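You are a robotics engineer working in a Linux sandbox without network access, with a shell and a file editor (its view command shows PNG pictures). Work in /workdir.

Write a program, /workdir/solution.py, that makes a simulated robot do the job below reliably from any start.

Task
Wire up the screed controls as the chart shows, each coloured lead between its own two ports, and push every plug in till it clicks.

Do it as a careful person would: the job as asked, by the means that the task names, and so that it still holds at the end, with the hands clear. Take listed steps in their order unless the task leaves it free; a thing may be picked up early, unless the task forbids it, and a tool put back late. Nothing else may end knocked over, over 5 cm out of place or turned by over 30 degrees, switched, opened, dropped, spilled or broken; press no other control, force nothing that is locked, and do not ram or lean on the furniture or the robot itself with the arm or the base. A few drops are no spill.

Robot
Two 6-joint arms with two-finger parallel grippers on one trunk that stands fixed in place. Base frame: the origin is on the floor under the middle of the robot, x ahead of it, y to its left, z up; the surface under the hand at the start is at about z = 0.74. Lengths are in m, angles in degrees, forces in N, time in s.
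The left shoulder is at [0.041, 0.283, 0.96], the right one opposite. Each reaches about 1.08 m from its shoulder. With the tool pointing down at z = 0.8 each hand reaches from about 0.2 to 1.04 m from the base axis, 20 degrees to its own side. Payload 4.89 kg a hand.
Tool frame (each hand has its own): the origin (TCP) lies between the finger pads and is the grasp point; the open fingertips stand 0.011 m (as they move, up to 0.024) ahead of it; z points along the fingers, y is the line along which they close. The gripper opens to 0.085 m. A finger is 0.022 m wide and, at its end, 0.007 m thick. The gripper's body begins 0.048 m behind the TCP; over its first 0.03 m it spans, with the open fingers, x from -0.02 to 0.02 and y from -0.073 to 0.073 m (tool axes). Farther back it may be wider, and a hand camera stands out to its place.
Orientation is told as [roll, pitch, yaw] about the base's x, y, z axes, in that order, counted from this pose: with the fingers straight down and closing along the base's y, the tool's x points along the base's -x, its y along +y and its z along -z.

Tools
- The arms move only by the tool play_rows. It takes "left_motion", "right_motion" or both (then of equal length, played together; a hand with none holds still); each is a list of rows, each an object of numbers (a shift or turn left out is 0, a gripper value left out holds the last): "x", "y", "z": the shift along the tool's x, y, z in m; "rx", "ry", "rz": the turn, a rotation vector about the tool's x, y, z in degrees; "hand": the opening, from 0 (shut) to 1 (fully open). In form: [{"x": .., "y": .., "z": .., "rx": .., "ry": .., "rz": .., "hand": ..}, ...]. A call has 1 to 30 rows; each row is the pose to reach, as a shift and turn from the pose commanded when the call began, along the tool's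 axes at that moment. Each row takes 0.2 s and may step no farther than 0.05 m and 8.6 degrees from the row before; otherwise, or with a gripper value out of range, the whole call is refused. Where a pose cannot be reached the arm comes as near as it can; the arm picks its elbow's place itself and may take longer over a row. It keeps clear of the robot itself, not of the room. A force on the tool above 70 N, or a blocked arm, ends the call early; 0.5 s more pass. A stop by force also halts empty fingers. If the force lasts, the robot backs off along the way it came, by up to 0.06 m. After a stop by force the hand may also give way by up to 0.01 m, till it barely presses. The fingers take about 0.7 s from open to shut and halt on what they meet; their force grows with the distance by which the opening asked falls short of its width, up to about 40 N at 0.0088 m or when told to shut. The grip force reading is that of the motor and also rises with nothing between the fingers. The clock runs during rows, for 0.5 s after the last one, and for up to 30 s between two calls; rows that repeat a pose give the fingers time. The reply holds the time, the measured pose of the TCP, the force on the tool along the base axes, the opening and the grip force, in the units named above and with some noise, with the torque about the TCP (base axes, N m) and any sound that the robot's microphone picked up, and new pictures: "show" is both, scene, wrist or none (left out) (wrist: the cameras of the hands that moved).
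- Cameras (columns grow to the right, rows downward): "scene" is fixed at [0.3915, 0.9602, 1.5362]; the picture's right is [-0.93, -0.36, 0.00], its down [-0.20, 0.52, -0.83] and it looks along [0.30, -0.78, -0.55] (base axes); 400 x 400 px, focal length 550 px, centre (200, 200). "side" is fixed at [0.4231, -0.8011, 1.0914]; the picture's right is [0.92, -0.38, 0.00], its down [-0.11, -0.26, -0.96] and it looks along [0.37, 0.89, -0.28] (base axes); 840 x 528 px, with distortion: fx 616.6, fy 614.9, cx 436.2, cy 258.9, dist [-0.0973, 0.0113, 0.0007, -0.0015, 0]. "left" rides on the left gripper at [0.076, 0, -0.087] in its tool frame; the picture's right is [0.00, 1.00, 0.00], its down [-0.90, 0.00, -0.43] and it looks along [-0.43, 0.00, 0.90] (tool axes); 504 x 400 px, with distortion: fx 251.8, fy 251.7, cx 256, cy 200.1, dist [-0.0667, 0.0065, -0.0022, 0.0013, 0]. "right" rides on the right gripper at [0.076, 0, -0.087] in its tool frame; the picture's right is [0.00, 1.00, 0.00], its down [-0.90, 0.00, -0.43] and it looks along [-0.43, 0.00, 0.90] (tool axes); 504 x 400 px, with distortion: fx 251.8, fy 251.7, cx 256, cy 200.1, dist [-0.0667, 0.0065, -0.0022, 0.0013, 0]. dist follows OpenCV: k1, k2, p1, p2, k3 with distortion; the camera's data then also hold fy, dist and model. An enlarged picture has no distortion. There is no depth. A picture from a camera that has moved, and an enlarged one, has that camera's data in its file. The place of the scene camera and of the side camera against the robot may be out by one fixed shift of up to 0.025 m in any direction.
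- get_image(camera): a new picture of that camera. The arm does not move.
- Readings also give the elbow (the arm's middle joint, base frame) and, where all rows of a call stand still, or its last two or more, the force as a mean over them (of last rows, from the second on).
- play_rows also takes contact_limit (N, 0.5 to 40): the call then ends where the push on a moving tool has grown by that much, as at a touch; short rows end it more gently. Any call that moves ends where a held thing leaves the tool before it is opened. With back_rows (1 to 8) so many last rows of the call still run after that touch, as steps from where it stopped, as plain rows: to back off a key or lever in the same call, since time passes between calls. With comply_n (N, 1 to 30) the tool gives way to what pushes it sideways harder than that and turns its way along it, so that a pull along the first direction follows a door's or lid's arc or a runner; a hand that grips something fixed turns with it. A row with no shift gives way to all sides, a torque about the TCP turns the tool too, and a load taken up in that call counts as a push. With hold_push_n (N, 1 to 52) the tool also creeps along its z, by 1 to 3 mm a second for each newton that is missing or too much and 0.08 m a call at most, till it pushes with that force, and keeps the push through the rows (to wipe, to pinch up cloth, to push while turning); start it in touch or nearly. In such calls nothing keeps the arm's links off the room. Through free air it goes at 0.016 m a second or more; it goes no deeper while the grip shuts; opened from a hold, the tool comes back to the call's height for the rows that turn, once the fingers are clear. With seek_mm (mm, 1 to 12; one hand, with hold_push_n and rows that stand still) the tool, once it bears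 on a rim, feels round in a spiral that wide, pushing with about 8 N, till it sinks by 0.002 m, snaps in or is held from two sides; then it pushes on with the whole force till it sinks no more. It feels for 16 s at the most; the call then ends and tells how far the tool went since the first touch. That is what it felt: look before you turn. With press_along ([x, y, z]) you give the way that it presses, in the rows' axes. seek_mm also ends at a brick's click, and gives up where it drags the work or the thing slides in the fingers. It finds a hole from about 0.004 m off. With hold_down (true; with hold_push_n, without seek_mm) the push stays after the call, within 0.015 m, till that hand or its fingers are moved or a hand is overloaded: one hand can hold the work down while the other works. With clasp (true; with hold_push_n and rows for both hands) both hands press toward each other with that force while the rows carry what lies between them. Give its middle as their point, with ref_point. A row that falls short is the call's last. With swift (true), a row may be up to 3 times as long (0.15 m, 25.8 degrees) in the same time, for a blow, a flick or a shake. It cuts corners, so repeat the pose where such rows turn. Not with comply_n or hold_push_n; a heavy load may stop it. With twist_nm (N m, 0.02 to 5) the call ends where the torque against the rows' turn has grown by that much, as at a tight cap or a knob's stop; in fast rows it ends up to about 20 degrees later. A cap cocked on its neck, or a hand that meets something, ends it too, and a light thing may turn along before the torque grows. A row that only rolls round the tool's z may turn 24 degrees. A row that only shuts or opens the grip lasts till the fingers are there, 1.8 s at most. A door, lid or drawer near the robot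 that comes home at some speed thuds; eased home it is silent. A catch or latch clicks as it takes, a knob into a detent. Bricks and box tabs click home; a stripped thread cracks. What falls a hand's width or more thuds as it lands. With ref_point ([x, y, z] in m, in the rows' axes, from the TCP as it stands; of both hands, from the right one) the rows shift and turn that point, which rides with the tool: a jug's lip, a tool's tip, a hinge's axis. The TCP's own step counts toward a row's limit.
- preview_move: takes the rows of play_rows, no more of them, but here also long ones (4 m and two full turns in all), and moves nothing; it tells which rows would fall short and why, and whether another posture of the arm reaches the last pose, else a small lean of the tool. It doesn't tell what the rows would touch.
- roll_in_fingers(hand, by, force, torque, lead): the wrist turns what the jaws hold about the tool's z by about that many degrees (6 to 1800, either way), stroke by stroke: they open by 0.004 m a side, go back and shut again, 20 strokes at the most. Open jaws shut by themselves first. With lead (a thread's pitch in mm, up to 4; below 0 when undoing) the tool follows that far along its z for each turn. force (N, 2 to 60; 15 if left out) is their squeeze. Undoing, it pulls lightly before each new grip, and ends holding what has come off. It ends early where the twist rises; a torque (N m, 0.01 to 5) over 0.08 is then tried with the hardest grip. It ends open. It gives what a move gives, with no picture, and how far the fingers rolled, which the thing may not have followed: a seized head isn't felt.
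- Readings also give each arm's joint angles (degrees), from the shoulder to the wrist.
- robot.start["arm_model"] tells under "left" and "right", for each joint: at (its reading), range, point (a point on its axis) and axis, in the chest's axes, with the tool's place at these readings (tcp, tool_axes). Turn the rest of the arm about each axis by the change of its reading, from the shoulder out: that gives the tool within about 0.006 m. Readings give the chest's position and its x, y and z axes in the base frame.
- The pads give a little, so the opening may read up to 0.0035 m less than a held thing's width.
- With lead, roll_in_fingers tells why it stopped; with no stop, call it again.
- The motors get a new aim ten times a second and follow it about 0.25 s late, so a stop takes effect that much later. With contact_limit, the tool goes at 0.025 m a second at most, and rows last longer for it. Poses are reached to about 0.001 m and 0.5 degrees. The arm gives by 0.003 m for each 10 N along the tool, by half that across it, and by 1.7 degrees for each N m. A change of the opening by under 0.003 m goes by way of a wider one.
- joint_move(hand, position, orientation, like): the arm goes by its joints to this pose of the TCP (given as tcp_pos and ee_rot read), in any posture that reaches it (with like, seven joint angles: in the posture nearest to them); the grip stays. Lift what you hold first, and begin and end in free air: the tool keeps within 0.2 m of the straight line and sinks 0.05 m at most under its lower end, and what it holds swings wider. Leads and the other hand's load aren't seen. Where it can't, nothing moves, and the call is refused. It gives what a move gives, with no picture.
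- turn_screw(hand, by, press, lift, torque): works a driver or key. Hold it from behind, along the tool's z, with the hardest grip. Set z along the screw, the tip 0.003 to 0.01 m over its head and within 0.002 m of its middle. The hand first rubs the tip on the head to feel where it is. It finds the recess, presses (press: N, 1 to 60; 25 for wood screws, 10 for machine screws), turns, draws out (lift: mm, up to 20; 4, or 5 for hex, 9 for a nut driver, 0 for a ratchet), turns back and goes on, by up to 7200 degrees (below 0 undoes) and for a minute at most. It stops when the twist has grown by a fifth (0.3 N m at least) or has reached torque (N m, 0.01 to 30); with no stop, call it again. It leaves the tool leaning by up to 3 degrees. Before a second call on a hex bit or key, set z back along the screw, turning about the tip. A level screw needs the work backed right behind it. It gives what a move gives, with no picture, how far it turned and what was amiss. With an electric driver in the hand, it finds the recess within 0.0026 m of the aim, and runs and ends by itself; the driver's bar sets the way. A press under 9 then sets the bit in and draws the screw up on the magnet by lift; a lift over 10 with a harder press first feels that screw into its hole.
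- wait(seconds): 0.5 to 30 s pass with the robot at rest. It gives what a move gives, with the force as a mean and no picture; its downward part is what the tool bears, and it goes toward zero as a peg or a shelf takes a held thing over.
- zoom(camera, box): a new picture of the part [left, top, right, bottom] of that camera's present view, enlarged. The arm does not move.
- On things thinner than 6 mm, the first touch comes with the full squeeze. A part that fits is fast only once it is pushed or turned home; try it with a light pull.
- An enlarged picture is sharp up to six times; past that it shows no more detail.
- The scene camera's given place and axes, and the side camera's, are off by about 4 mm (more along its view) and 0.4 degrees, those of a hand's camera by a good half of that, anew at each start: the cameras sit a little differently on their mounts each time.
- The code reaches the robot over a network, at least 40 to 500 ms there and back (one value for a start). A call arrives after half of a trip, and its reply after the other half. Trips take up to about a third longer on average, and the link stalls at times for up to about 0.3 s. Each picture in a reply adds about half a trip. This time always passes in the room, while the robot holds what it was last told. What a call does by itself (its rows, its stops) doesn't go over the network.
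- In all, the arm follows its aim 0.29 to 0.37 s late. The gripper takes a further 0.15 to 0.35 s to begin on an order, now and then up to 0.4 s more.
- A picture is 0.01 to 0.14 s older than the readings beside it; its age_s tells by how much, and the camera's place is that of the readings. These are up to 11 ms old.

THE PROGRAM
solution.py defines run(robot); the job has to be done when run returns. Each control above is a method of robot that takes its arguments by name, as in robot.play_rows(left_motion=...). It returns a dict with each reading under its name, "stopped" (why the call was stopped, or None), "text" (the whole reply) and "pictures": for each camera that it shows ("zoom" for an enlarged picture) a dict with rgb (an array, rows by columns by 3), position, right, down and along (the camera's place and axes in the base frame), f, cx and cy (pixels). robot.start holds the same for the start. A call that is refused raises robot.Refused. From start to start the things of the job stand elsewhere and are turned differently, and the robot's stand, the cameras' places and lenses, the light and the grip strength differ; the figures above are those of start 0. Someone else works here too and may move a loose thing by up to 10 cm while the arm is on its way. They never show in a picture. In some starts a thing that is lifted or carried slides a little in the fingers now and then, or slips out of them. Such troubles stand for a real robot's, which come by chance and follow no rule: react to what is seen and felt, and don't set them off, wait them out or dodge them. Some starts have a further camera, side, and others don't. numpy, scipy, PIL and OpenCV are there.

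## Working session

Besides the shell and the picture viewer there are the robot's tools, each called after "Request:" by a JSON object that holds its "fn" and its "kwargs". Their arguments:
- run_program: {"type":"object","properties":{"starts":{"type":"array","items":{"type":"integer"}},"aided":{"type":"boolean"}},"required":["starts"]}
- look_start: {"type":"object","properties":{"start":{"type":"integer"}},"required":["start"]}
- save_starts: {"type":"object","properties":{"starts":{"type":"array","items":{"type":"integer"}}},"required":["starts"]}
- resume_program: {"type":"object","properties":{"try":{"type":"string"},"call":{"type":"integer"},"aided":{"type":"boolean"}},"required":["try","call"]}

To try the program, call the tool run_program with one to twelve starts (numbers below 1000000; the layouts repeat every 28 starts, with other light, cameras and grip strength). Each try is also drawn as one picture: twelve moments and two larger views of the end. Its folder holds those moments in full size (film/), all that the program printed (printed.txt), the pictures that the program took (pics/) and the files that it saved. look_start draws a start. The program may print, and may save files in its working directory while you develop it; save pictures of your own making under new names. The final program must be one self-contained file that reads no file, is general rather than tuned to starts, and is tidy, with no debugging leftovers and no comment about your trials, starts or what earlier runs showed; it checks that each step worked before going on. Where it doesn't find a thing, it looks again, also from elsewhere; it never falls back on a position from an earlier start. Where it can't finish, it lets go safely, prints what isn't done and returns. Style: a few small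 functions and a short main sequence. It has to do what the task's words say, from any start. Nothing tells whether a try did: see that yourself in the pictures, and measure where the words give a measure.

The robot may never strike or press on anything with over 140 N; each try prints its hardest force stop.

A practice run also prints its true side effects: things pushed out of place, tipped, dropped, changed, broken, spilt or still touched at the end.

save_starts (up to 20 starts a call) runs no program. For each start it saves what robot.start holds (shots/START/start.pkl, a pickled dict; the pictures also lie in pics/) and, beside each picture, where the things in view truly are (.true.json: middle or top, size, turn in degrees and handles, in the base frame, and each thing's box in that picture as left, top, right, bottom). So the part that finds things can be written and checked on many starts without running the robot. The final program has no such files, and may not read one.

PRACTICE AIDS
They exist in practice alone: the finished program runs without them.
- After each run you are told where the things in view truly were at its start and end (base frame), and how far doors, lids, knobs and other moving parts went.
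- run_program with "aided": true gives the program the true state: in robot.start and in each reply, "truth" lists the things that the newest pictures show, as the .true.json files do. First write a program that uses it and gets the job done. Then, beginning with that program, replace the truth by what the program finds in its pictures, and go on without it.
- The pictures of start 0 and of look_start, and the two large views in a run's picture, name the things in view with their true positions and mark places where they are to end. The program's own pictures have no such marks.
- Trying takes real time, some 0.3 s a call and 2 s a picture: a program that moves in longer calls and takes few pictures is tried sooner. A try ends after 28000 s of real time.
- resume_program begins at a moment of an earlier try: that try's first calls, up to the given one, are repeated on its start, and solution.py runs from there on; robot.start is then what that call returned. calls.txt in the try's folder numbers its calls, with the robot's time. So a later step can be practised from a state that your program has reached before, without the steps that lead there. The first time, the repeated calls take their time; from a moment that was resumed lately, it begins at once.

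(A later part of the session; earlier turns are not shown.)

View /tmp/m.png

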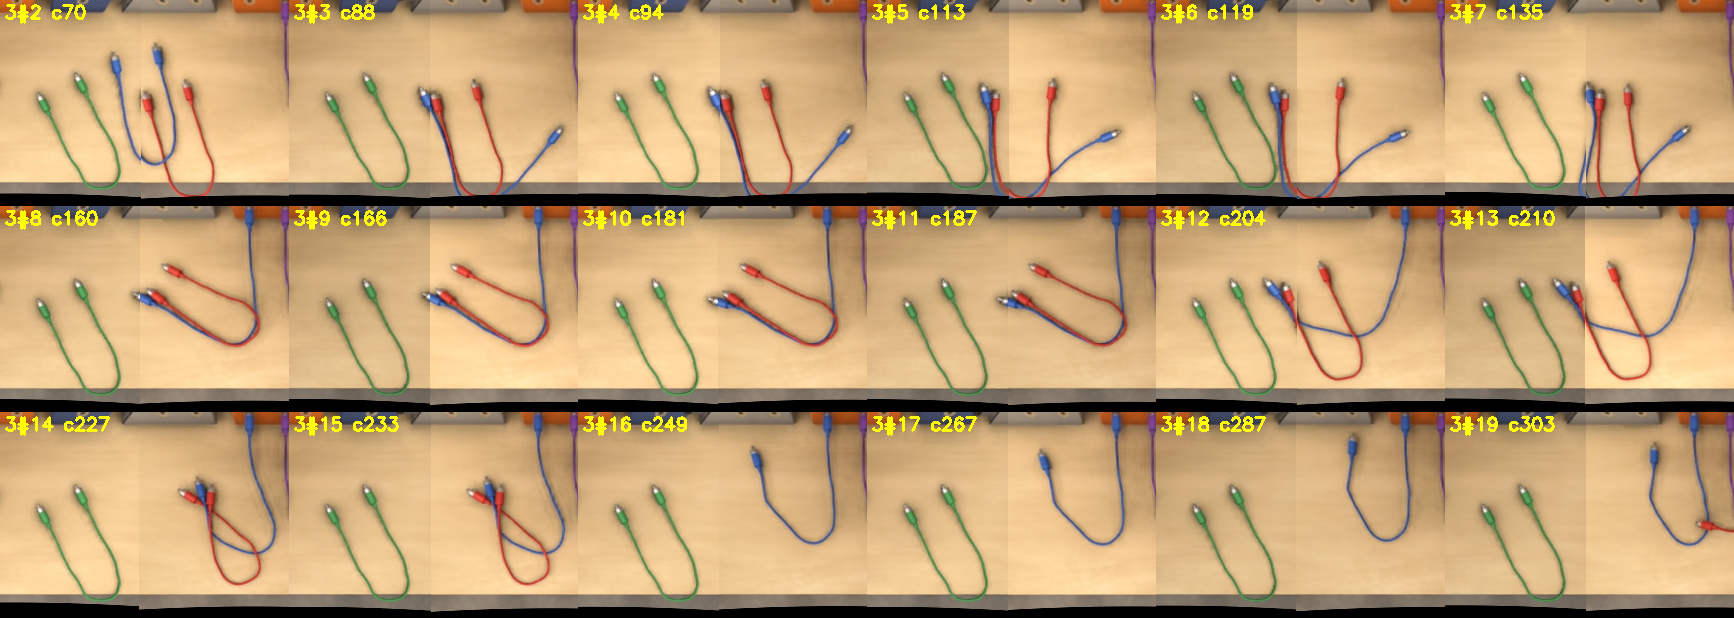

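```bash
cd /workdir && ls && ls src dev runs | head -120 && wc -l src/*.py && cat src/1_head.py src/2_see.py
```

```text
dev
pics
runs
shots
solution.py
src
start0
dev:
a.png
b.png
base.py
build.sh
col.py
kin.py
lib.py
maps.py
mont.py
ports1.py
shim.py
shimhead.py
showlog.py
side0.png
side1.png
side2.png
side3.png
side4.png
sum.py
t1.py
t2.py
t3.py
t4.py
t5.py
t6.py
t7.py
t8.py
x_collect.py
x_lift.py

runs:
002_start1
004_start0
005_start0
006_start0
007_start1
007_start11
007_start14
007_start15
007_start17
007_start20
007_start21
007_start22
007_start3
007_start5
007_start7
007_start8
008_start12
008_start2
008_start24
008_start4
008_start9
009_start0
009_start1
009_start12
009_start15
009_start17
009_start3
009_start5
009_start6
009_start7
009_start8
010_start0
010_start7
011_start0
011_start7
012_start0
012_start1
012_start12
012_start15
012_start17
012_start3
012_start5
012_start6
012_start7
012_start8

src:
1_head.py
2_see.py
3_rig.py
4_survey.py
5_hands.py
6_plan.py
   69 src/1_head.py
  211 src/2_see.py
  120 src/3_rig.py
  162 src/4_survey.py
  271 src/5_hands.py
  174 src/6_plan.py
 1007 total
"""Wire up the screed controls as the chart shows.

The hand cameras read the chart and find the ten ports. Then, plug by plug, a hand
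looks closely, picks the plug up, pushes it into its port till it clicks and tries it
with a light pull. The bench is looked over anew after every step.
"""
import re
from collections import Counter
from dataclasses import dataclass, replace
from itertools import combinations

import cv2
import numpy as np
from scipy import ndimage
from scipy.optimize import least_squares
from scipy.spatial import cKDTree
from scipy.spatial.transform import Rotation

SIDE = {"left": 1, "right": -1}
AHEAD, LEFT, UP = np.eye(3)
FINGERS_DOWN = np.diag([-1.0, 1.0, -1.0])
FULL_OPENING = 0.085
FINGERTIP = 0.024           # ahead of the TCP, with the fingers nearly shut
FINGER_HALF_WIDTH = 0.011
MAP_STEP = 0.001
HOVER = 0.075               # height of a close look above the grasp
LOW, HIGH = 0.055, 0.13     # least and greatest lift of a carried plug
SNAG = 5                    # pull (N) at which a carried lead counts as caught
LEANS = (0, 5, 10, 15)      # a forward lean lengthens the reach
MAX_STEPS = 32

# Hue (degrees) and saturation of each lead, measured against the wood of the bench.
COLOURS = {"red": (30, 0.34), "yellow": (84, 0.29), "blue": (-103, 0.37),
           "green": (-177, 0.20), "purple": (-78, 0.28)}
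# Hue of each lead as the chart draws it, measured against its paper.
INKS = {"red": 0, "yellow": 50, "green": 140, "blue": 220, "purple": 275}

# Sizes of the parts. Along a plug, lengths count from its middle toward its pin.
PORT_COUNT = 10
PORT_HEIGHT = 0.036         # above the bench
BENCH_DEPTH = 0.30          # in front of the ports
LOOP_DEPTH = 0.205          # how far a lead with both plugs in reaches over the bench
EASY_SPAN = 0.28            # plugs up to this far apart do not drag each other
CABLE_RADIUS = 0.0022
PLUG_RADIUS = 0.0075
PLUG_TAIL, BODY_REAR, BODY_FRONT, COLLAR_FRONT, PIN_TIP = -0.025, -0.013, 0.0075, 0.015, 0.025


class Setback(Exception):
    """A step did not work; the hand lets go and the bench is looked over again."""


def frame(yaw, pitch=0.0):
    """Columns: ahead, left and up for a heading and a nose-up pitch in degrees."""
    return Rotation.from_euler("yz", [-pitch, yaw], degrees=True).as_matrix()


def grid(origin, first, firsts, second, seconds):
    """Points origin + a * first + b * second, with a down the rows and b along them."""
    return origin + firsts[:, None, None] * first + seconds[None, :, None] * second


def turn_between(yaw, other):
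    return (other - yaw + 180) % 360 - 180


def distance_to(point, points):
    """Level distance from a point to the nearest of some points."""
    return np.linalg.norm((np.reshape(points, (-1, 3)) - point)[:, :2], axis=1).min(initial=9.0)


# ---------------------------------------------------------------- pictures

class View:
    """A hand camera's picture, placed in the base frame with its mount's error taken out."""

    def __init__(self, picture, mount=np.zeros(6), wood=None):
        self.picture, self.wood = picture, wood
        self.rgb = picture["rgb"]
        axes = np.column_stack([picture[k] for k in ("right", "down", "along")])
        self.position = picture["position"] + axes @ mount[:3]
        self.axes = axes @ Rotation.from_rotvec(mount[3:]).as_matrix()
        self.focal = np.array([picture["f"], picture.get("fy", picture["f"])])
        self.centre = np.array([picture["cx"], picture["cy"]]) - 0.5
        self.dist = np.asarray(picture.get("dist", np.zeros(5)), float)

    def project(self, points):
        d = (np.asarray(points) - self.position) @ self.axes
        x, y = np.moveaxis(np.clip(d[..., :2] / np.maximum(d[..., 2:], 1e-3), -1.6, 1.6), -1, 0)
        k1, k2, p1, p2, k3 = self.dist
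        r2 = x * x + y * y
        s = 1 + r2 * (k1 + r2 * (k2 + r2 * k3))
        bent = [x * s + 2 * p1 * x * y + p2 * (r2 + 2 * x * x), y * s + p1 * (r2 + 2 * y * y) + 2 * p2 * x * y]
        return self.centre + self.focal * np.stack(bent, -1)

    def at_height(self, points, z):
        """Where the lines of sight through the points reach the height z."""
        d = points - self.position
        return self.position + d * (z - self.position[2]) / d[..., 2:]

    def sample(self, points):
        """The colours seen at an array (rows by columns by 3) of points; black outside the picture."""
        return cv2.remap(np.float32(self.rgb), self.project(points).astype(np.float32), None, cv2.INTER_LINEAR)

    def chroma(self, points):
        """Colour as a complex number, 0 for wood and for black, and brightness, 1 for wood."""
        r, g, b = np.moveaxis(self.sample(points) / self.wood, -1, 0)
        return ((r - g) / 2 ** 0.5 + 1j * (r + g - 2 * b) / 6 ** 0.5) / 3, (r + g + b) / 3

    def cover(self, points, dimmest=0.2):
        """For each colour, how fully (0 to 1) a lead of that colour fills each point."""
        chroma, light = self.chroma(points)
        chroma = chroma / np.maximum(light, dimmest)
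        off = {c: abs(np.angle(chroma * np.exp(-1j * np.radians(hue)), deg=True)) for c, (hue, _) in COLOURS.items()}
        nearest = np.minimum(np.min(list(off.values()), axis=0), 20)
        return {c: np.clip((abs(chroma) / full - 0.3) / 0.4, 0, 1) * (off[c] <= nearest)
                for c, (_, full) in COLOURS.items()}


def find_holes(view, face_x, height):
    """Points on the sight lines to the ports: dark discs, each inside a lighter nut."""
    step = 0.0004
    points = grid(np.array([face_x, view.position[1], height]), UP, np.arange(-0.04, 0.04, step),
                  LEFT, np.arange(-0.45, 0.45, step))
    light = cv2.GaussianBlur(np.log(view.sample(points).max(-1) + 8), (0, 0), 1)
    radius = np.hypot(*np.mgrid[-20:21, -20:21]) * step
    nut = cv2.erode(light, np.uint8(abs(radius - 0.0068) < 0.0003))
    score = cv2.GaussianBlur(nut - cv2.dilate(light, np.uint8(radius < 0.0017)), (0, 0), 1)
    holes = []
    for i, j in np.argwhere((score == ndimage.maximum_filter(score, 41)) & (score > 0.3)):
        if 20 <= i < len(light) - 20 and 20 <= j < light.shape[1] - 20:
            near = np.s_[i - 20:i + 21, j - 20:j + 21]
            dark = np.maximum(nut[i, j] - score[i, j] / 2 - light[near], 0) * (radius < 0.0034)
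            holes.append(np.tensordot(dark, points[near], 2) / dark.sum())
    return holes


def read_chart(view, behind_x):
    """The lead colour at each port, left to right, from a line that cuts all ten drawn lead ends."""
    votes = Counter()
    step, names = 0.0007, list(INKS)
    for slope in np.linspace(-0.08, 0.08, 9):
        seen = view.sample(grid(np.array([behind_x, 0, 0]), UP, np.arange(0.8, 1.05, 0.002),
                                np.array([0, -1.0, slope]), np.arange(-0.6, 0.6, step))) + 1
        paper = cv2.morphologyEx(seen, cv2.MORPH_CLOSE, np.ones((1, 21)))
        light = paper.sum(-1)
        on_sheet = cv2.erode(light, np.ones((1, 15))) > 0.7 * light.max(1, keepdims=True)
        for line, inked in zip(seen / paper, on_sheet & (np.ptp(seen / paper, axis=-1) > 0.14)):
            runs = [run for run, in ndimage.find_objects(ndimage.label(inked)[0])]
            marks = [line[run].mean(0) for run in runs if 0.001 < (run.stop - run.start) * step < 0.007]
            if len(marks) == PORT_COUNT:
                hues = cv2.cvtColor(np.float32([marks]), cv2.COLOR_RGB2HSV)[0, :, 0]
                ends = [min(names, key=lambda name: abs(turn_between(INKS[name], hue))) for hue in hues]
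                if sorted(ends) == sorted(names * 2):
                    votes[tuple(ends)] += 1
    ranked = votes.most_common(2) + [(None, 0)] * 2
    return ranked[0][0] if ranked[0][1] >= 4 + 3 * ranked[1][1] else None


# ---------------------------------------------------------------- plugs

@dataclass
class Plug:
    colour: str
    middle: np.ndarray
    yaw: float
    score: float = 0.0

    @property
    def axes(self):
        return frame(self.yaw)

    def point(self, along):
        return self.middle + np.multiply.outer(along, self.axes[:, 0])

    def local(self, points):
        """How far the points lie ahead of the plug's middle, and how far to its left."""
        offsets = (points - self.middle) @ self.axes
        return offsets[..., 0], offsets[..., 1]


def plug_template(yaw):
    """Weights that give 1 on a plug with this heading, and little on cables or on a plug the other way round."""
    steps = np.arange(-32, 33) * MAP_STEP
    along, across = Plug("", np.zeros(3), yaw).local(grid(np.zeros(3), AHEAD, steps, LEFT, steps))
    body, aside = (along > BODY_REAR - 0.001) & (along < BODY_FRONT), abs(across)
    tail = (along > -0.031) & (along < -0.016) & (aside < np.interp(along, [-0.029, BODY_REAR], [CABLE_RADIUS, 0.0045]))
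    parts = [(0.8, body & (aside > 0.002) & (aside < 0.007)),
             (0.2, tail),
             (-0.35, (along > 0.010) & (along < 0.020) & (aside < 0.006)),
             (-0.35, (along > -0.026) & (along < -0.017) & (abs(aside - 0.008) < 0.0025)),
             (-0.35, body & (abs(aside - 0.0105) < 0.0025))]
    return np.float32(sum(weight * part / part.sum() for weight, part in parts))


HEADINGS = np.arange(-180, 180, 6)
TEMPLATES = [plug_template(yaw) for yaw in HEADINGS]


def find_plugs(colour, cover, points):
    """Plugs of one colour in a map of the bench (rows along x, columns along y), best first."""
    cover = np.float32(cover)
    solid = cv2.blur(cover, (11, 11))
    padded, plugs = np.pad(cover, 44), []
    for _ in range(6):
        i, j = np.unravel_index(solid.argmax(), solid.shape)
        if solid[i, j] < 0.5:
            break
        scores = np.stack([cv2.matchTemplate(padded[i:i + 89, j:j + 89], t, cv2.TM_CCORR) for t in TEMPLATES])
        k, di, dj = np.unravel_index(scores.argmax(), scores.shape)
        near = np.argwhere(scores > scores.max() - 0.025) - [k, di, dj]
        near[:, 0] = (near[:, 0] + 30) % 60 - 30
        turn, *shift = near[abs(near).max(1) <= 4].mean(0)
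        middle = points[i, j] + np.array([di - 12 + shift[0], dj - 12 + shift[1], 0]) * MAP_STEP
        plugs.append(Plug(colour, middle, HEADINGS[k] + 6 * turn, scores.max()))
        cv2.circle(solid, (int(j), int(i)), 13, 0, -1)
    return distinct([p for p in plugs if p.score > 0.55])


def distinct(plugs):
    """The plugs, best first, without repeated sightings of the same one."""
    kept = []
    for plug in sorted(plugs, key=lambda p: -p.score):
        if all(np.linalg.norm(p.point(-0.003) - plug.point(-0.003)) > 0.0125 for p in kept):
            kept.append(plug)
    return kept


def crown(plug, alongs):
    """Points on top of a plug's body, a row for each distance along it."""
    angles = np.radians(np.linspace(-30, 30, 9))
    return plug.point(alongs)[:, None] + PLUG_RADIUS * np.c_[0 * angles, np.sin(angles), np.cos(angles)] @ plug.axes.T


def slide_of(view, plug):
    """How far ahead of its expected place a plug's coloured body ends at the collar; None if it is not there."""
    step = 0.0002
    alongs = np.arange(-0.030, 0.028, step)
    points = crown(plug, alongs)
    own = view.cover(points, dimmest=0.06)[plug.colour].mean(1)
    shade = np.log(view.sample(points).mean(1) + 5)
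    jump = np.linalg.norm(np.roll(shade, -4, 0) - np.roll(shade, 4, 0), axis=1)
    behind = np.convolve(own, np.full(90, 1 / 90))[:len(own)]
    ahead = np.convolve(own[::-1], np.r_[np.zeros(3), np.full(15, 1 / 15)])[:len(own)][::-1]
    score = (jump * np.maximum(behind - ahead, 0))[50:-10]
    return alongs[50 + score.argmax()] - BODY_FRONT if score.max() > 0.1 else None


def pieces_of(cover):
    """The connected stretches in one colour's map, each as an array of (row, column), without specks."""
    labels, _ = ndimage.label(cover > 0.3, np.ones((3, 3)))
    cells = ndimage.value_indices(labels, ignore_value=0).values()
    return [np.transpose(piece) for piece in cells if cover[piece].sum() > 30]


def lying_on(cover):
    """Pairs (upper, lower) of colours: in a map, the upper lead fills a break in the lower one."""
    pieces = {colour: pieces_of(part) for colour, part in cover.items()}
    leads = {colour: cKDTree(np.concatenate(found)) for colour, found in pieces.items() if found}
    pairs = set()
    for lower in leads:
        for one, other in combinations(pieces[lower], 2):
            gaps, nearest = cKDTree(one).query(other)
            if gaps.min() * MAP_STEP < 0.035:
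                across = np.linspace(other[gaps.argmin()], one[nearest[gaps.argmin()]], 9)[3:-3]
                pairs |= {(upper, lower) for upper in leads if upper != lower and leads[upper].query(across)[0].min() < 1}
    return pairs


def follow_cable(view, plug):
    """The course of a plug's cable, every 5 mm from its tail on, as plugs that point back along it."""
    turns, reach = np.arange(-24, 25, 4), np.arange(0.003, 0.016, 0.001)
    course, unseen = [replace(plug, middle=plug.point(PLUG_TAIL))], 0
    while len(course) < 70 and unseen < 8:
        options = [replace(course[-1], yaw=course[-1].yaw + turn) for turn in turns]
        scores = view.cover(np.stack([option.point(-reach) for option in options]))[plug.colour].mean(1)
        best = options[np.argmax(scores - abs(turns) / 300)]
        course.append(replace(best, middle=best.point(-0.005), yaw=turn_between(0, best.yaw)))
        unseen = 0 if scores.max() > 0.25 else unseen + 1
    return course[:len(course) - unseen]
```

```bash
cd /workdir && cat src/3_rig.py src/4_survey.py
```

```text
# ---------------------------------------------------------------- the robot

@dataclass
class Pose:
    position: np.ndarray
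    axes: np.ndarray

    def shifted(self, by):
        return Pose(self.position + by, self.axes)

    def at_height(self, z):
        return self.shifted(UP * (z - self.position[2]))

    def step_to(self, other):
        """Shift (m) and turn (degrees) to the other pose, in this one's axes."""
        turn = Rotation.from_matrix(self.axes.T @ other.axes).as_rotvec(degrees=True)
        return np.r_[self.axes.T @ (other.position - self.position), turn]

    def after(self, step):
        turn = Rotation.from_rotvec(step[3:], degrees=True).as_matrix()
        return Pose(self.position + self.axes @ step[:3], self.axes @ turn)


def tool_pose(position, yaw=0.0, lean=0.0):
    """Fingers down, leaning forward by lean, with the camera on the side opposite to the heading."""
    return Pose(np.array(position, float), frame(yaw, lean) @ FINGERS_DOWN)


def trace(pose, waypoints, stride):
    """Poses, one for each row, along straight lines through the waypoints."""
    poses = []
    for target in waypoints:
        step = pose.step_to(target)
        count = int(max(1, np.ceil(np.linalg.norm(step[:3]) / stride), np.ceil(np.linalg.norm(step[3:]) / 8)))
        poses += [pose.after(step * k / count) for k in range(1, count + 1)]
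        pose = target
    return poses


class Rig:
    """The robot, with its commanded poses, its last readings and what is known of its cameras."""

    def __init__(self, robot):
        self.robot, self.reading, self.sounds = robot, robot.start, []
        self.aim = {hand: self.pose(hand) for hand in SIDE}
        self.mount = {hand: np.zeros(6) for hand in SIDE}
        self.wood, self.last_look = {hand: None for hand in SIDE}, {}
        self.base = {hand: np.add(robot.start["arm_model"][hand]["point"][0], robot.start["chest position"]) for hand in SIDE}

    def pose(self, hand):
        turn = Rotation.from_euler("xyz", self.reading[hand + "_ee_rot"], degrees=True).as_matrix()
        return Pose(np.array(self.reading[hand + "_tcp_pos"], float), turn @ FINGERS_DOWN)

    def play(self, rows, **options):
        """Play each hand's rows; tells whether they ran to their end."""
        self.reading = self.robot.play_rows(**{hand + "_motion": r for hand, r in rows.items()}, **options)
        self.sounds += re.findall(r"\w+", " ".join(re.findall(r"heard:(.*)", self.reading["text"])))
        if self.reading["stopped"]:
            self.aim.update({hand: self.pose(hand) for hand in rows})
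        return not self.reading["stopped"]

    def move(self, paths, stride=0.045, opening=None, **options):
        """Take each hand through its waypoints, all at once; tells whether nothing stopped them."""
        poses = {hand: trace(self.aim[hand], path, stride) for hand, path in paths.items()}
        count = max(map(len, poses.values())) + 1
        grip = {} if opening is None else {"hand": opening / FULL_OPENING}
        for first in range(0, count, 30):
            rows = {}
            for hand, path in poses.items():
                part = [path[min(k, len(path) - 1)] for k in range(first, min(first + 30, count))]
                steps = [self.aim[hand].step_to(pose).tolist() for pose in part]
                rows[hand] = [dict(zip(("x", "y", "z", "rx", "ry", "rz"), step), **grip) for step in steps]
                self.aim[hand] = part[-1]
            if not self.play(rows, **options):
                return False
        return True

    def settle(self, hand, target, within=0.0008):
        """Go to a pose in free air, and take out what the arm misses it by."""
        self.move({hand: [target]})
        for _ in range(2):
            miss = self.pose(hand).step_to(target)
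            if np.linalg.norm(miss[:3]) < within and np.linalg.norm(miss[3:]) < 1:
                break
            self.aim[hand] = self.pose(hand)
            self.move({hand: [target]})

    def grip(self, hand, opening):
        """Set the opening, and give the width that the fingers come to."""
        self.play({hand: [{"hand": opening / FULL_OPENING}] * 2})
        return self.reading[hand + "_width"]

    def reaches(self, hand, pose):
        """Whether the arm gets there with its elbow still a little bent and its wrist within range."""
        x, y, z = pose.position - 0.242 * pose.axes[:, 2] - self.base[hand]
        stretch = np.hypot(np.sqrt(max(x * x + y * y - 0.134 ** 2, 0)) - 0.1, z)
        heading = np.degrees(np.arctan2(-pose.axes[1, 0], -pose.axes[0, 0]))
        bearing = np.degrees(np.arctan2(y, x) + SIDE[hand] * np.arcsin(0.134 / max(np.hypot(x, y), 0.134)))
        return stretch < 0.805 and abs(heading - bearing) < 165

    def look(self, hand):
        picture = self.robot.get_image(camera=hand)["pictures"][hand]
        self.last_look[hand] = picture, self.pose(hand)
        return View(picture, self.mount[hand], self.wood[hand])

    def zoom(self, hand, points):
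        """An enlarged picture that takes in the points."""
        (picture, then), now = self.last_look[hand], self.pose(hand)
        pixels = View(picture, self.mount[hand]).project(then.position + (points - now.position) @ now.axes @ then.axes.T)
        size = picture["rgb"].shape[1::-1]
        low = np.clip(pixels.min(0), 0, np.subtract(size, 40))
        high = np.clip(pixels.max(0), low + 40, size)
        picture = self.robot.zoom(camera=hand, box=[int(v) for v in np.r_[low, high]])["pictures"]["zoom"]
        return View(picture, self.mount[hand], self.wood[hand])


def box_around(centre, half):
    return centre + np.array([[a, b, c] for a in (-1, 1) for b in (-1, 1) for c in (-1, 1)]) * half


# ---------------------------------------------------------------- the survey

def group_holes(views, face_x, height):
    """Rough places of the ports, left to right, and sightings (view, port number, pixel) of them."""
    found = [(view, hole) for view in views for hole in find_holes(view, face_x, height)]
    found = [(view, hole, view.at_height(hole, height)) for view, hole in found]
    if not found:
        return np.zeros((0, 3)), []
    middle_x = np.median([place[0] for _, _, place in found])
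    found = sorted((f for f in found if abs(f[2][0] - middle_x) < 0.017), key=lambda f: -f[2][1])
    numbers = np.cumsum(np.r_[0, -np.diff([place[1] for _, _, place in found]) > 0.025])
    places = np.array([np.mean([f[2] for f, n in zip(found, numbers) if n == k], 0) for k in range(numbers[-1] + 1)])
    return places, [(view, n, view.project(hole)) for (view, hole, _), n in zip(found, numbers)]


def adjust(places, sightings, hand_of):
    """Fit the ports, in one level row, together with the errors of both cameras' mounts."""
    def unpack(q):
        mounts = dict(zip(SIDE, q[:12].reshape(2, 6) * np.repeat([0.003, 0.005], 3)))
        y = places[:, 1] + 0.01 * q[15:]
        x = places[:, 0].mean() + 0.01 * q[12] + 0.05 * q[13] * (y - y.mean())
        return mounts, np.c_[x, y, places[:, 2] + 0.01 * q[14]]

    def misses(q):
        mounts, ports = unpack(q)
        views = {view: View(view.picture, mounts[hand]) for view, hand in hand_of.items()}
        return np.r_[np.ravel([views[view].project(ports[n]) - pixel for view, n, pixel in sightings]) / 0.25, q]

    rough = least_squares(misses, np.zeros(15 + len(places)), loss="soft_l1", f_scale=4)
    fit = least_squares(misses, rough.x, loss="cauchy", f_scale=3)
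    return *unpack(fit.x), np.median(abs(fit.fun[:2 * len(sightings)])) * 0.25


@dataclass
class Bench:
    """What stays put: the ports from left to right, the way into them, and the chart's colour for each."""
    ports: np.ndarray
    wiring: tuple = ()

    @property
    def top(self):
        return self.ports[0, 2] - PORT_HEIGHT

    @property
    def yaw(self):
        x, y, _ = self.ports[0] - self.ports[-1]
        return np.degrees(np.arctan2(-x, y))

    def clearance(self, points):
        """How far the points are in front of the boxes."""
        return (self.ports[0] - points) @ frame(self.yaw)[:, 0]

    def place(self, colour, y, clearance):
        """A plug that lies on the bench and points at the boxes."""
        middle = np.array([self.ports[0, 0], y, self.top + PLUG_RADIUS])
        return Plug(colour, middle + (self.clearance(middle) - clearance) * frame(self.yaw)[:, 0], self.yaw)

    def ports_of(self, colour):
        return [port for port, wanted in enumerate(self.wiring) if wanted == colour]

    def seat(self, port):
        """The plug as it sits in a port once it has clicked."""
        return Plug(self.wiring[port], self.ports[port] - COLLAR_FRONT * frame(self.yaw)[:, 0], self.yaw)


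def mirrored(rig, x, y, z, yaw=0, lean=0, middle=0.0):
    """Take both hands, open, to poses that mirror each other, and give their pictures."""
    rig.move({hand: [tool_pose([x, middle + s * y, z], s * yaw, lean)] for hand, s in SIDE.items()}, opening=FULL_OPENING)
    return {rig.look(hand): hand for hand in SIDE}


def find_ports(rig):
    """Look at the row of boxes from several sides; this also calibrates the hand cameras."""
    for middle, back in ((0, 0), (0.08, 0.04), (-0.08, 0.04)):
        hand_of = {}
        for x, y, z, yaw, lean in ((0.80, 0.38, 0.89, -35, 15), (0.80, 0.20, 0.88, 30, 15), (0.76, 0.2, 1.0, 0, 55)):
            hand_of.update(mirrored(rig, x - back, y, z, yaw, lean, middle))
        places, sightings = group_holes(list(hand_of), 0.89, 0.74 + PORT_HEIGHT)
        seen_twice = np.flatnonzero(np.bincount([n for _, n, _ in sightings], minlength=1) >= 2)
        if len(places) > PORT_COUNT and len(seen_twice) == PORT_COUNT:
            sightings = [(view, list(seen_twice).index(n), pixel) for view, n, pixel in sightings if n in seen_twice]
            places = places[seen_twice]
        if len(places) == PORT_COUNT:
            mounts, ports, error = adjust(places, sightings, hand_of)
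            if error < 0.5:
                rig.mount = mounts
                return Bench(ports)
    raise Setback("the ten ports were not found")


def measure_wood(rig, bench):
    """Note the colour of the bench in each camera, as the reference for all other colours."""
    for hand in SIDE:
        points = grid(bench.ports.mean(0) - PORT_HEIGHT * UP, -AHEAD, np.arange(0.03, 0.24, 0.004),
                      LEFT, np.arange(-0.45, 0.45, 0.004))
        seen = rig.look(hand).sample(points).reshape(-1, 3)
        rig.wood[hand] = np.median(seen[seen.min(1) > 0], 0)


def find_wiring(rig, bench):
    """Read the chart behind the boxes."""
    centre = bench.ports.mean(0) + [0.26, 0, 0.15]
    for x, z, lean in ((0.76, 1.0, 60), (0.70, 1.1, 55), (0.80, 1.05, 65)):
        rig.move({hand: [tool_pose([x, s * 0.2, z], -s * 12, lean)] for hand, s in SIDE.items()})
        for shift in (0, 0.12, -0.12):
            for hand in SIDE:
                wiring = read_chart(rig.zoom(hand, box_around(centre + shift * LEFT, [0, 0.26, 0.07])), centre[0])
                if wiring:
                    return wiring
    raise Setback("the chart could not be read")


def lookout(bench, hand, shift=np.zeros(3)):
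    """The pose from which a hand's camera overlooks its half of the bench."""
    return tool_pose(bench.ports.mean(0) * [1, 0.5, 1] + [-0.16, SIDE[hand] * 0.22, 0.26] + shift)


@dataclass
class Scene:
    """The leads as last seen from above."""
    leads: dict         # for each colour, the points that it covers
    loose: list         # plugs
    seated: set         # ports
    stacked: set        # (upper, lower) colours where leads cross

    def all_but(self, *colours):
        return np.concatenate([np.zeros((0, 3))] + [lead for colour, lead in self.leads.items() if colour not in colours])


def overlook(rig, bench, seated, shift=np.zeros(3)):
    """Map the leads with both cameras, and check that the seated plugs are still in."""
    rig.move({hand: [lookout(bench, hand, shift)] for hand in SIDE}, opening=FULL_OPENING)
    views = {hand: rig.look(hand) for hand in SIDE}
    origin = bench.ports.mean(0) + (PLUG_RADIUS - PORT_HEIGHT) * UP
    points = grid(origin, AHEAD, np.arange(-BENCH_DEPTH, 0, MAP_STEP), LEFT, np.arange(-0.66, 0.66, MAP_STEP))
    divide = np.mean([view.position[1] for view in views.values()])
    leads, found, stacked = {colour: np.zeros((0, 3)) for colour in COLOURS}, [], set()
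    for hand, view in views.items():
        inside = SIDE[hand] * (points[..., 1] - divide)
        free = (bench.clearance(points) > 0.002) & (inside > -0.08)
        for port in seated:
            for spot in view.at_height(bench.seat(port).point(np.array([-0.018, -0.008, 0.002])), origin[2]):
                free &= np.linalg.norm(points - spot, axis=-1) > 0.011
        cover = {colour: part * free for colour, part in view.cover(points).items()}
        stacked |= lying_on(cover)
        for colour, part in cover.items():
            found += find_plugs(colour, part, points)
            for piece in pieces_of(part):
                cells = tuple(piece.T)
                leads[colour] = np.r_[leads[colour], points[cells][(inside[cells] >= 0) & (part[cells] > 0.5)]]
    seated = {port for port in seated if still_in(views["left" if bench.ports[port, 1] > divide else "right"], bench, port)}
    loose = []
    for colour in COLOURS:
        loose += distinct([plug for plug in found if plug.colour == colour])[:len(set(bench.ports_of(colour)) - seated)]
    return Scene(leads, loose, seated, stacked)


def still_in(view, bench, port):
    seat = bench.seat(port)
    return view.cover(crown(seat, np.linspace(-0.011, 0.003, 8)))[seat.colour].mean() > 0.4
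```

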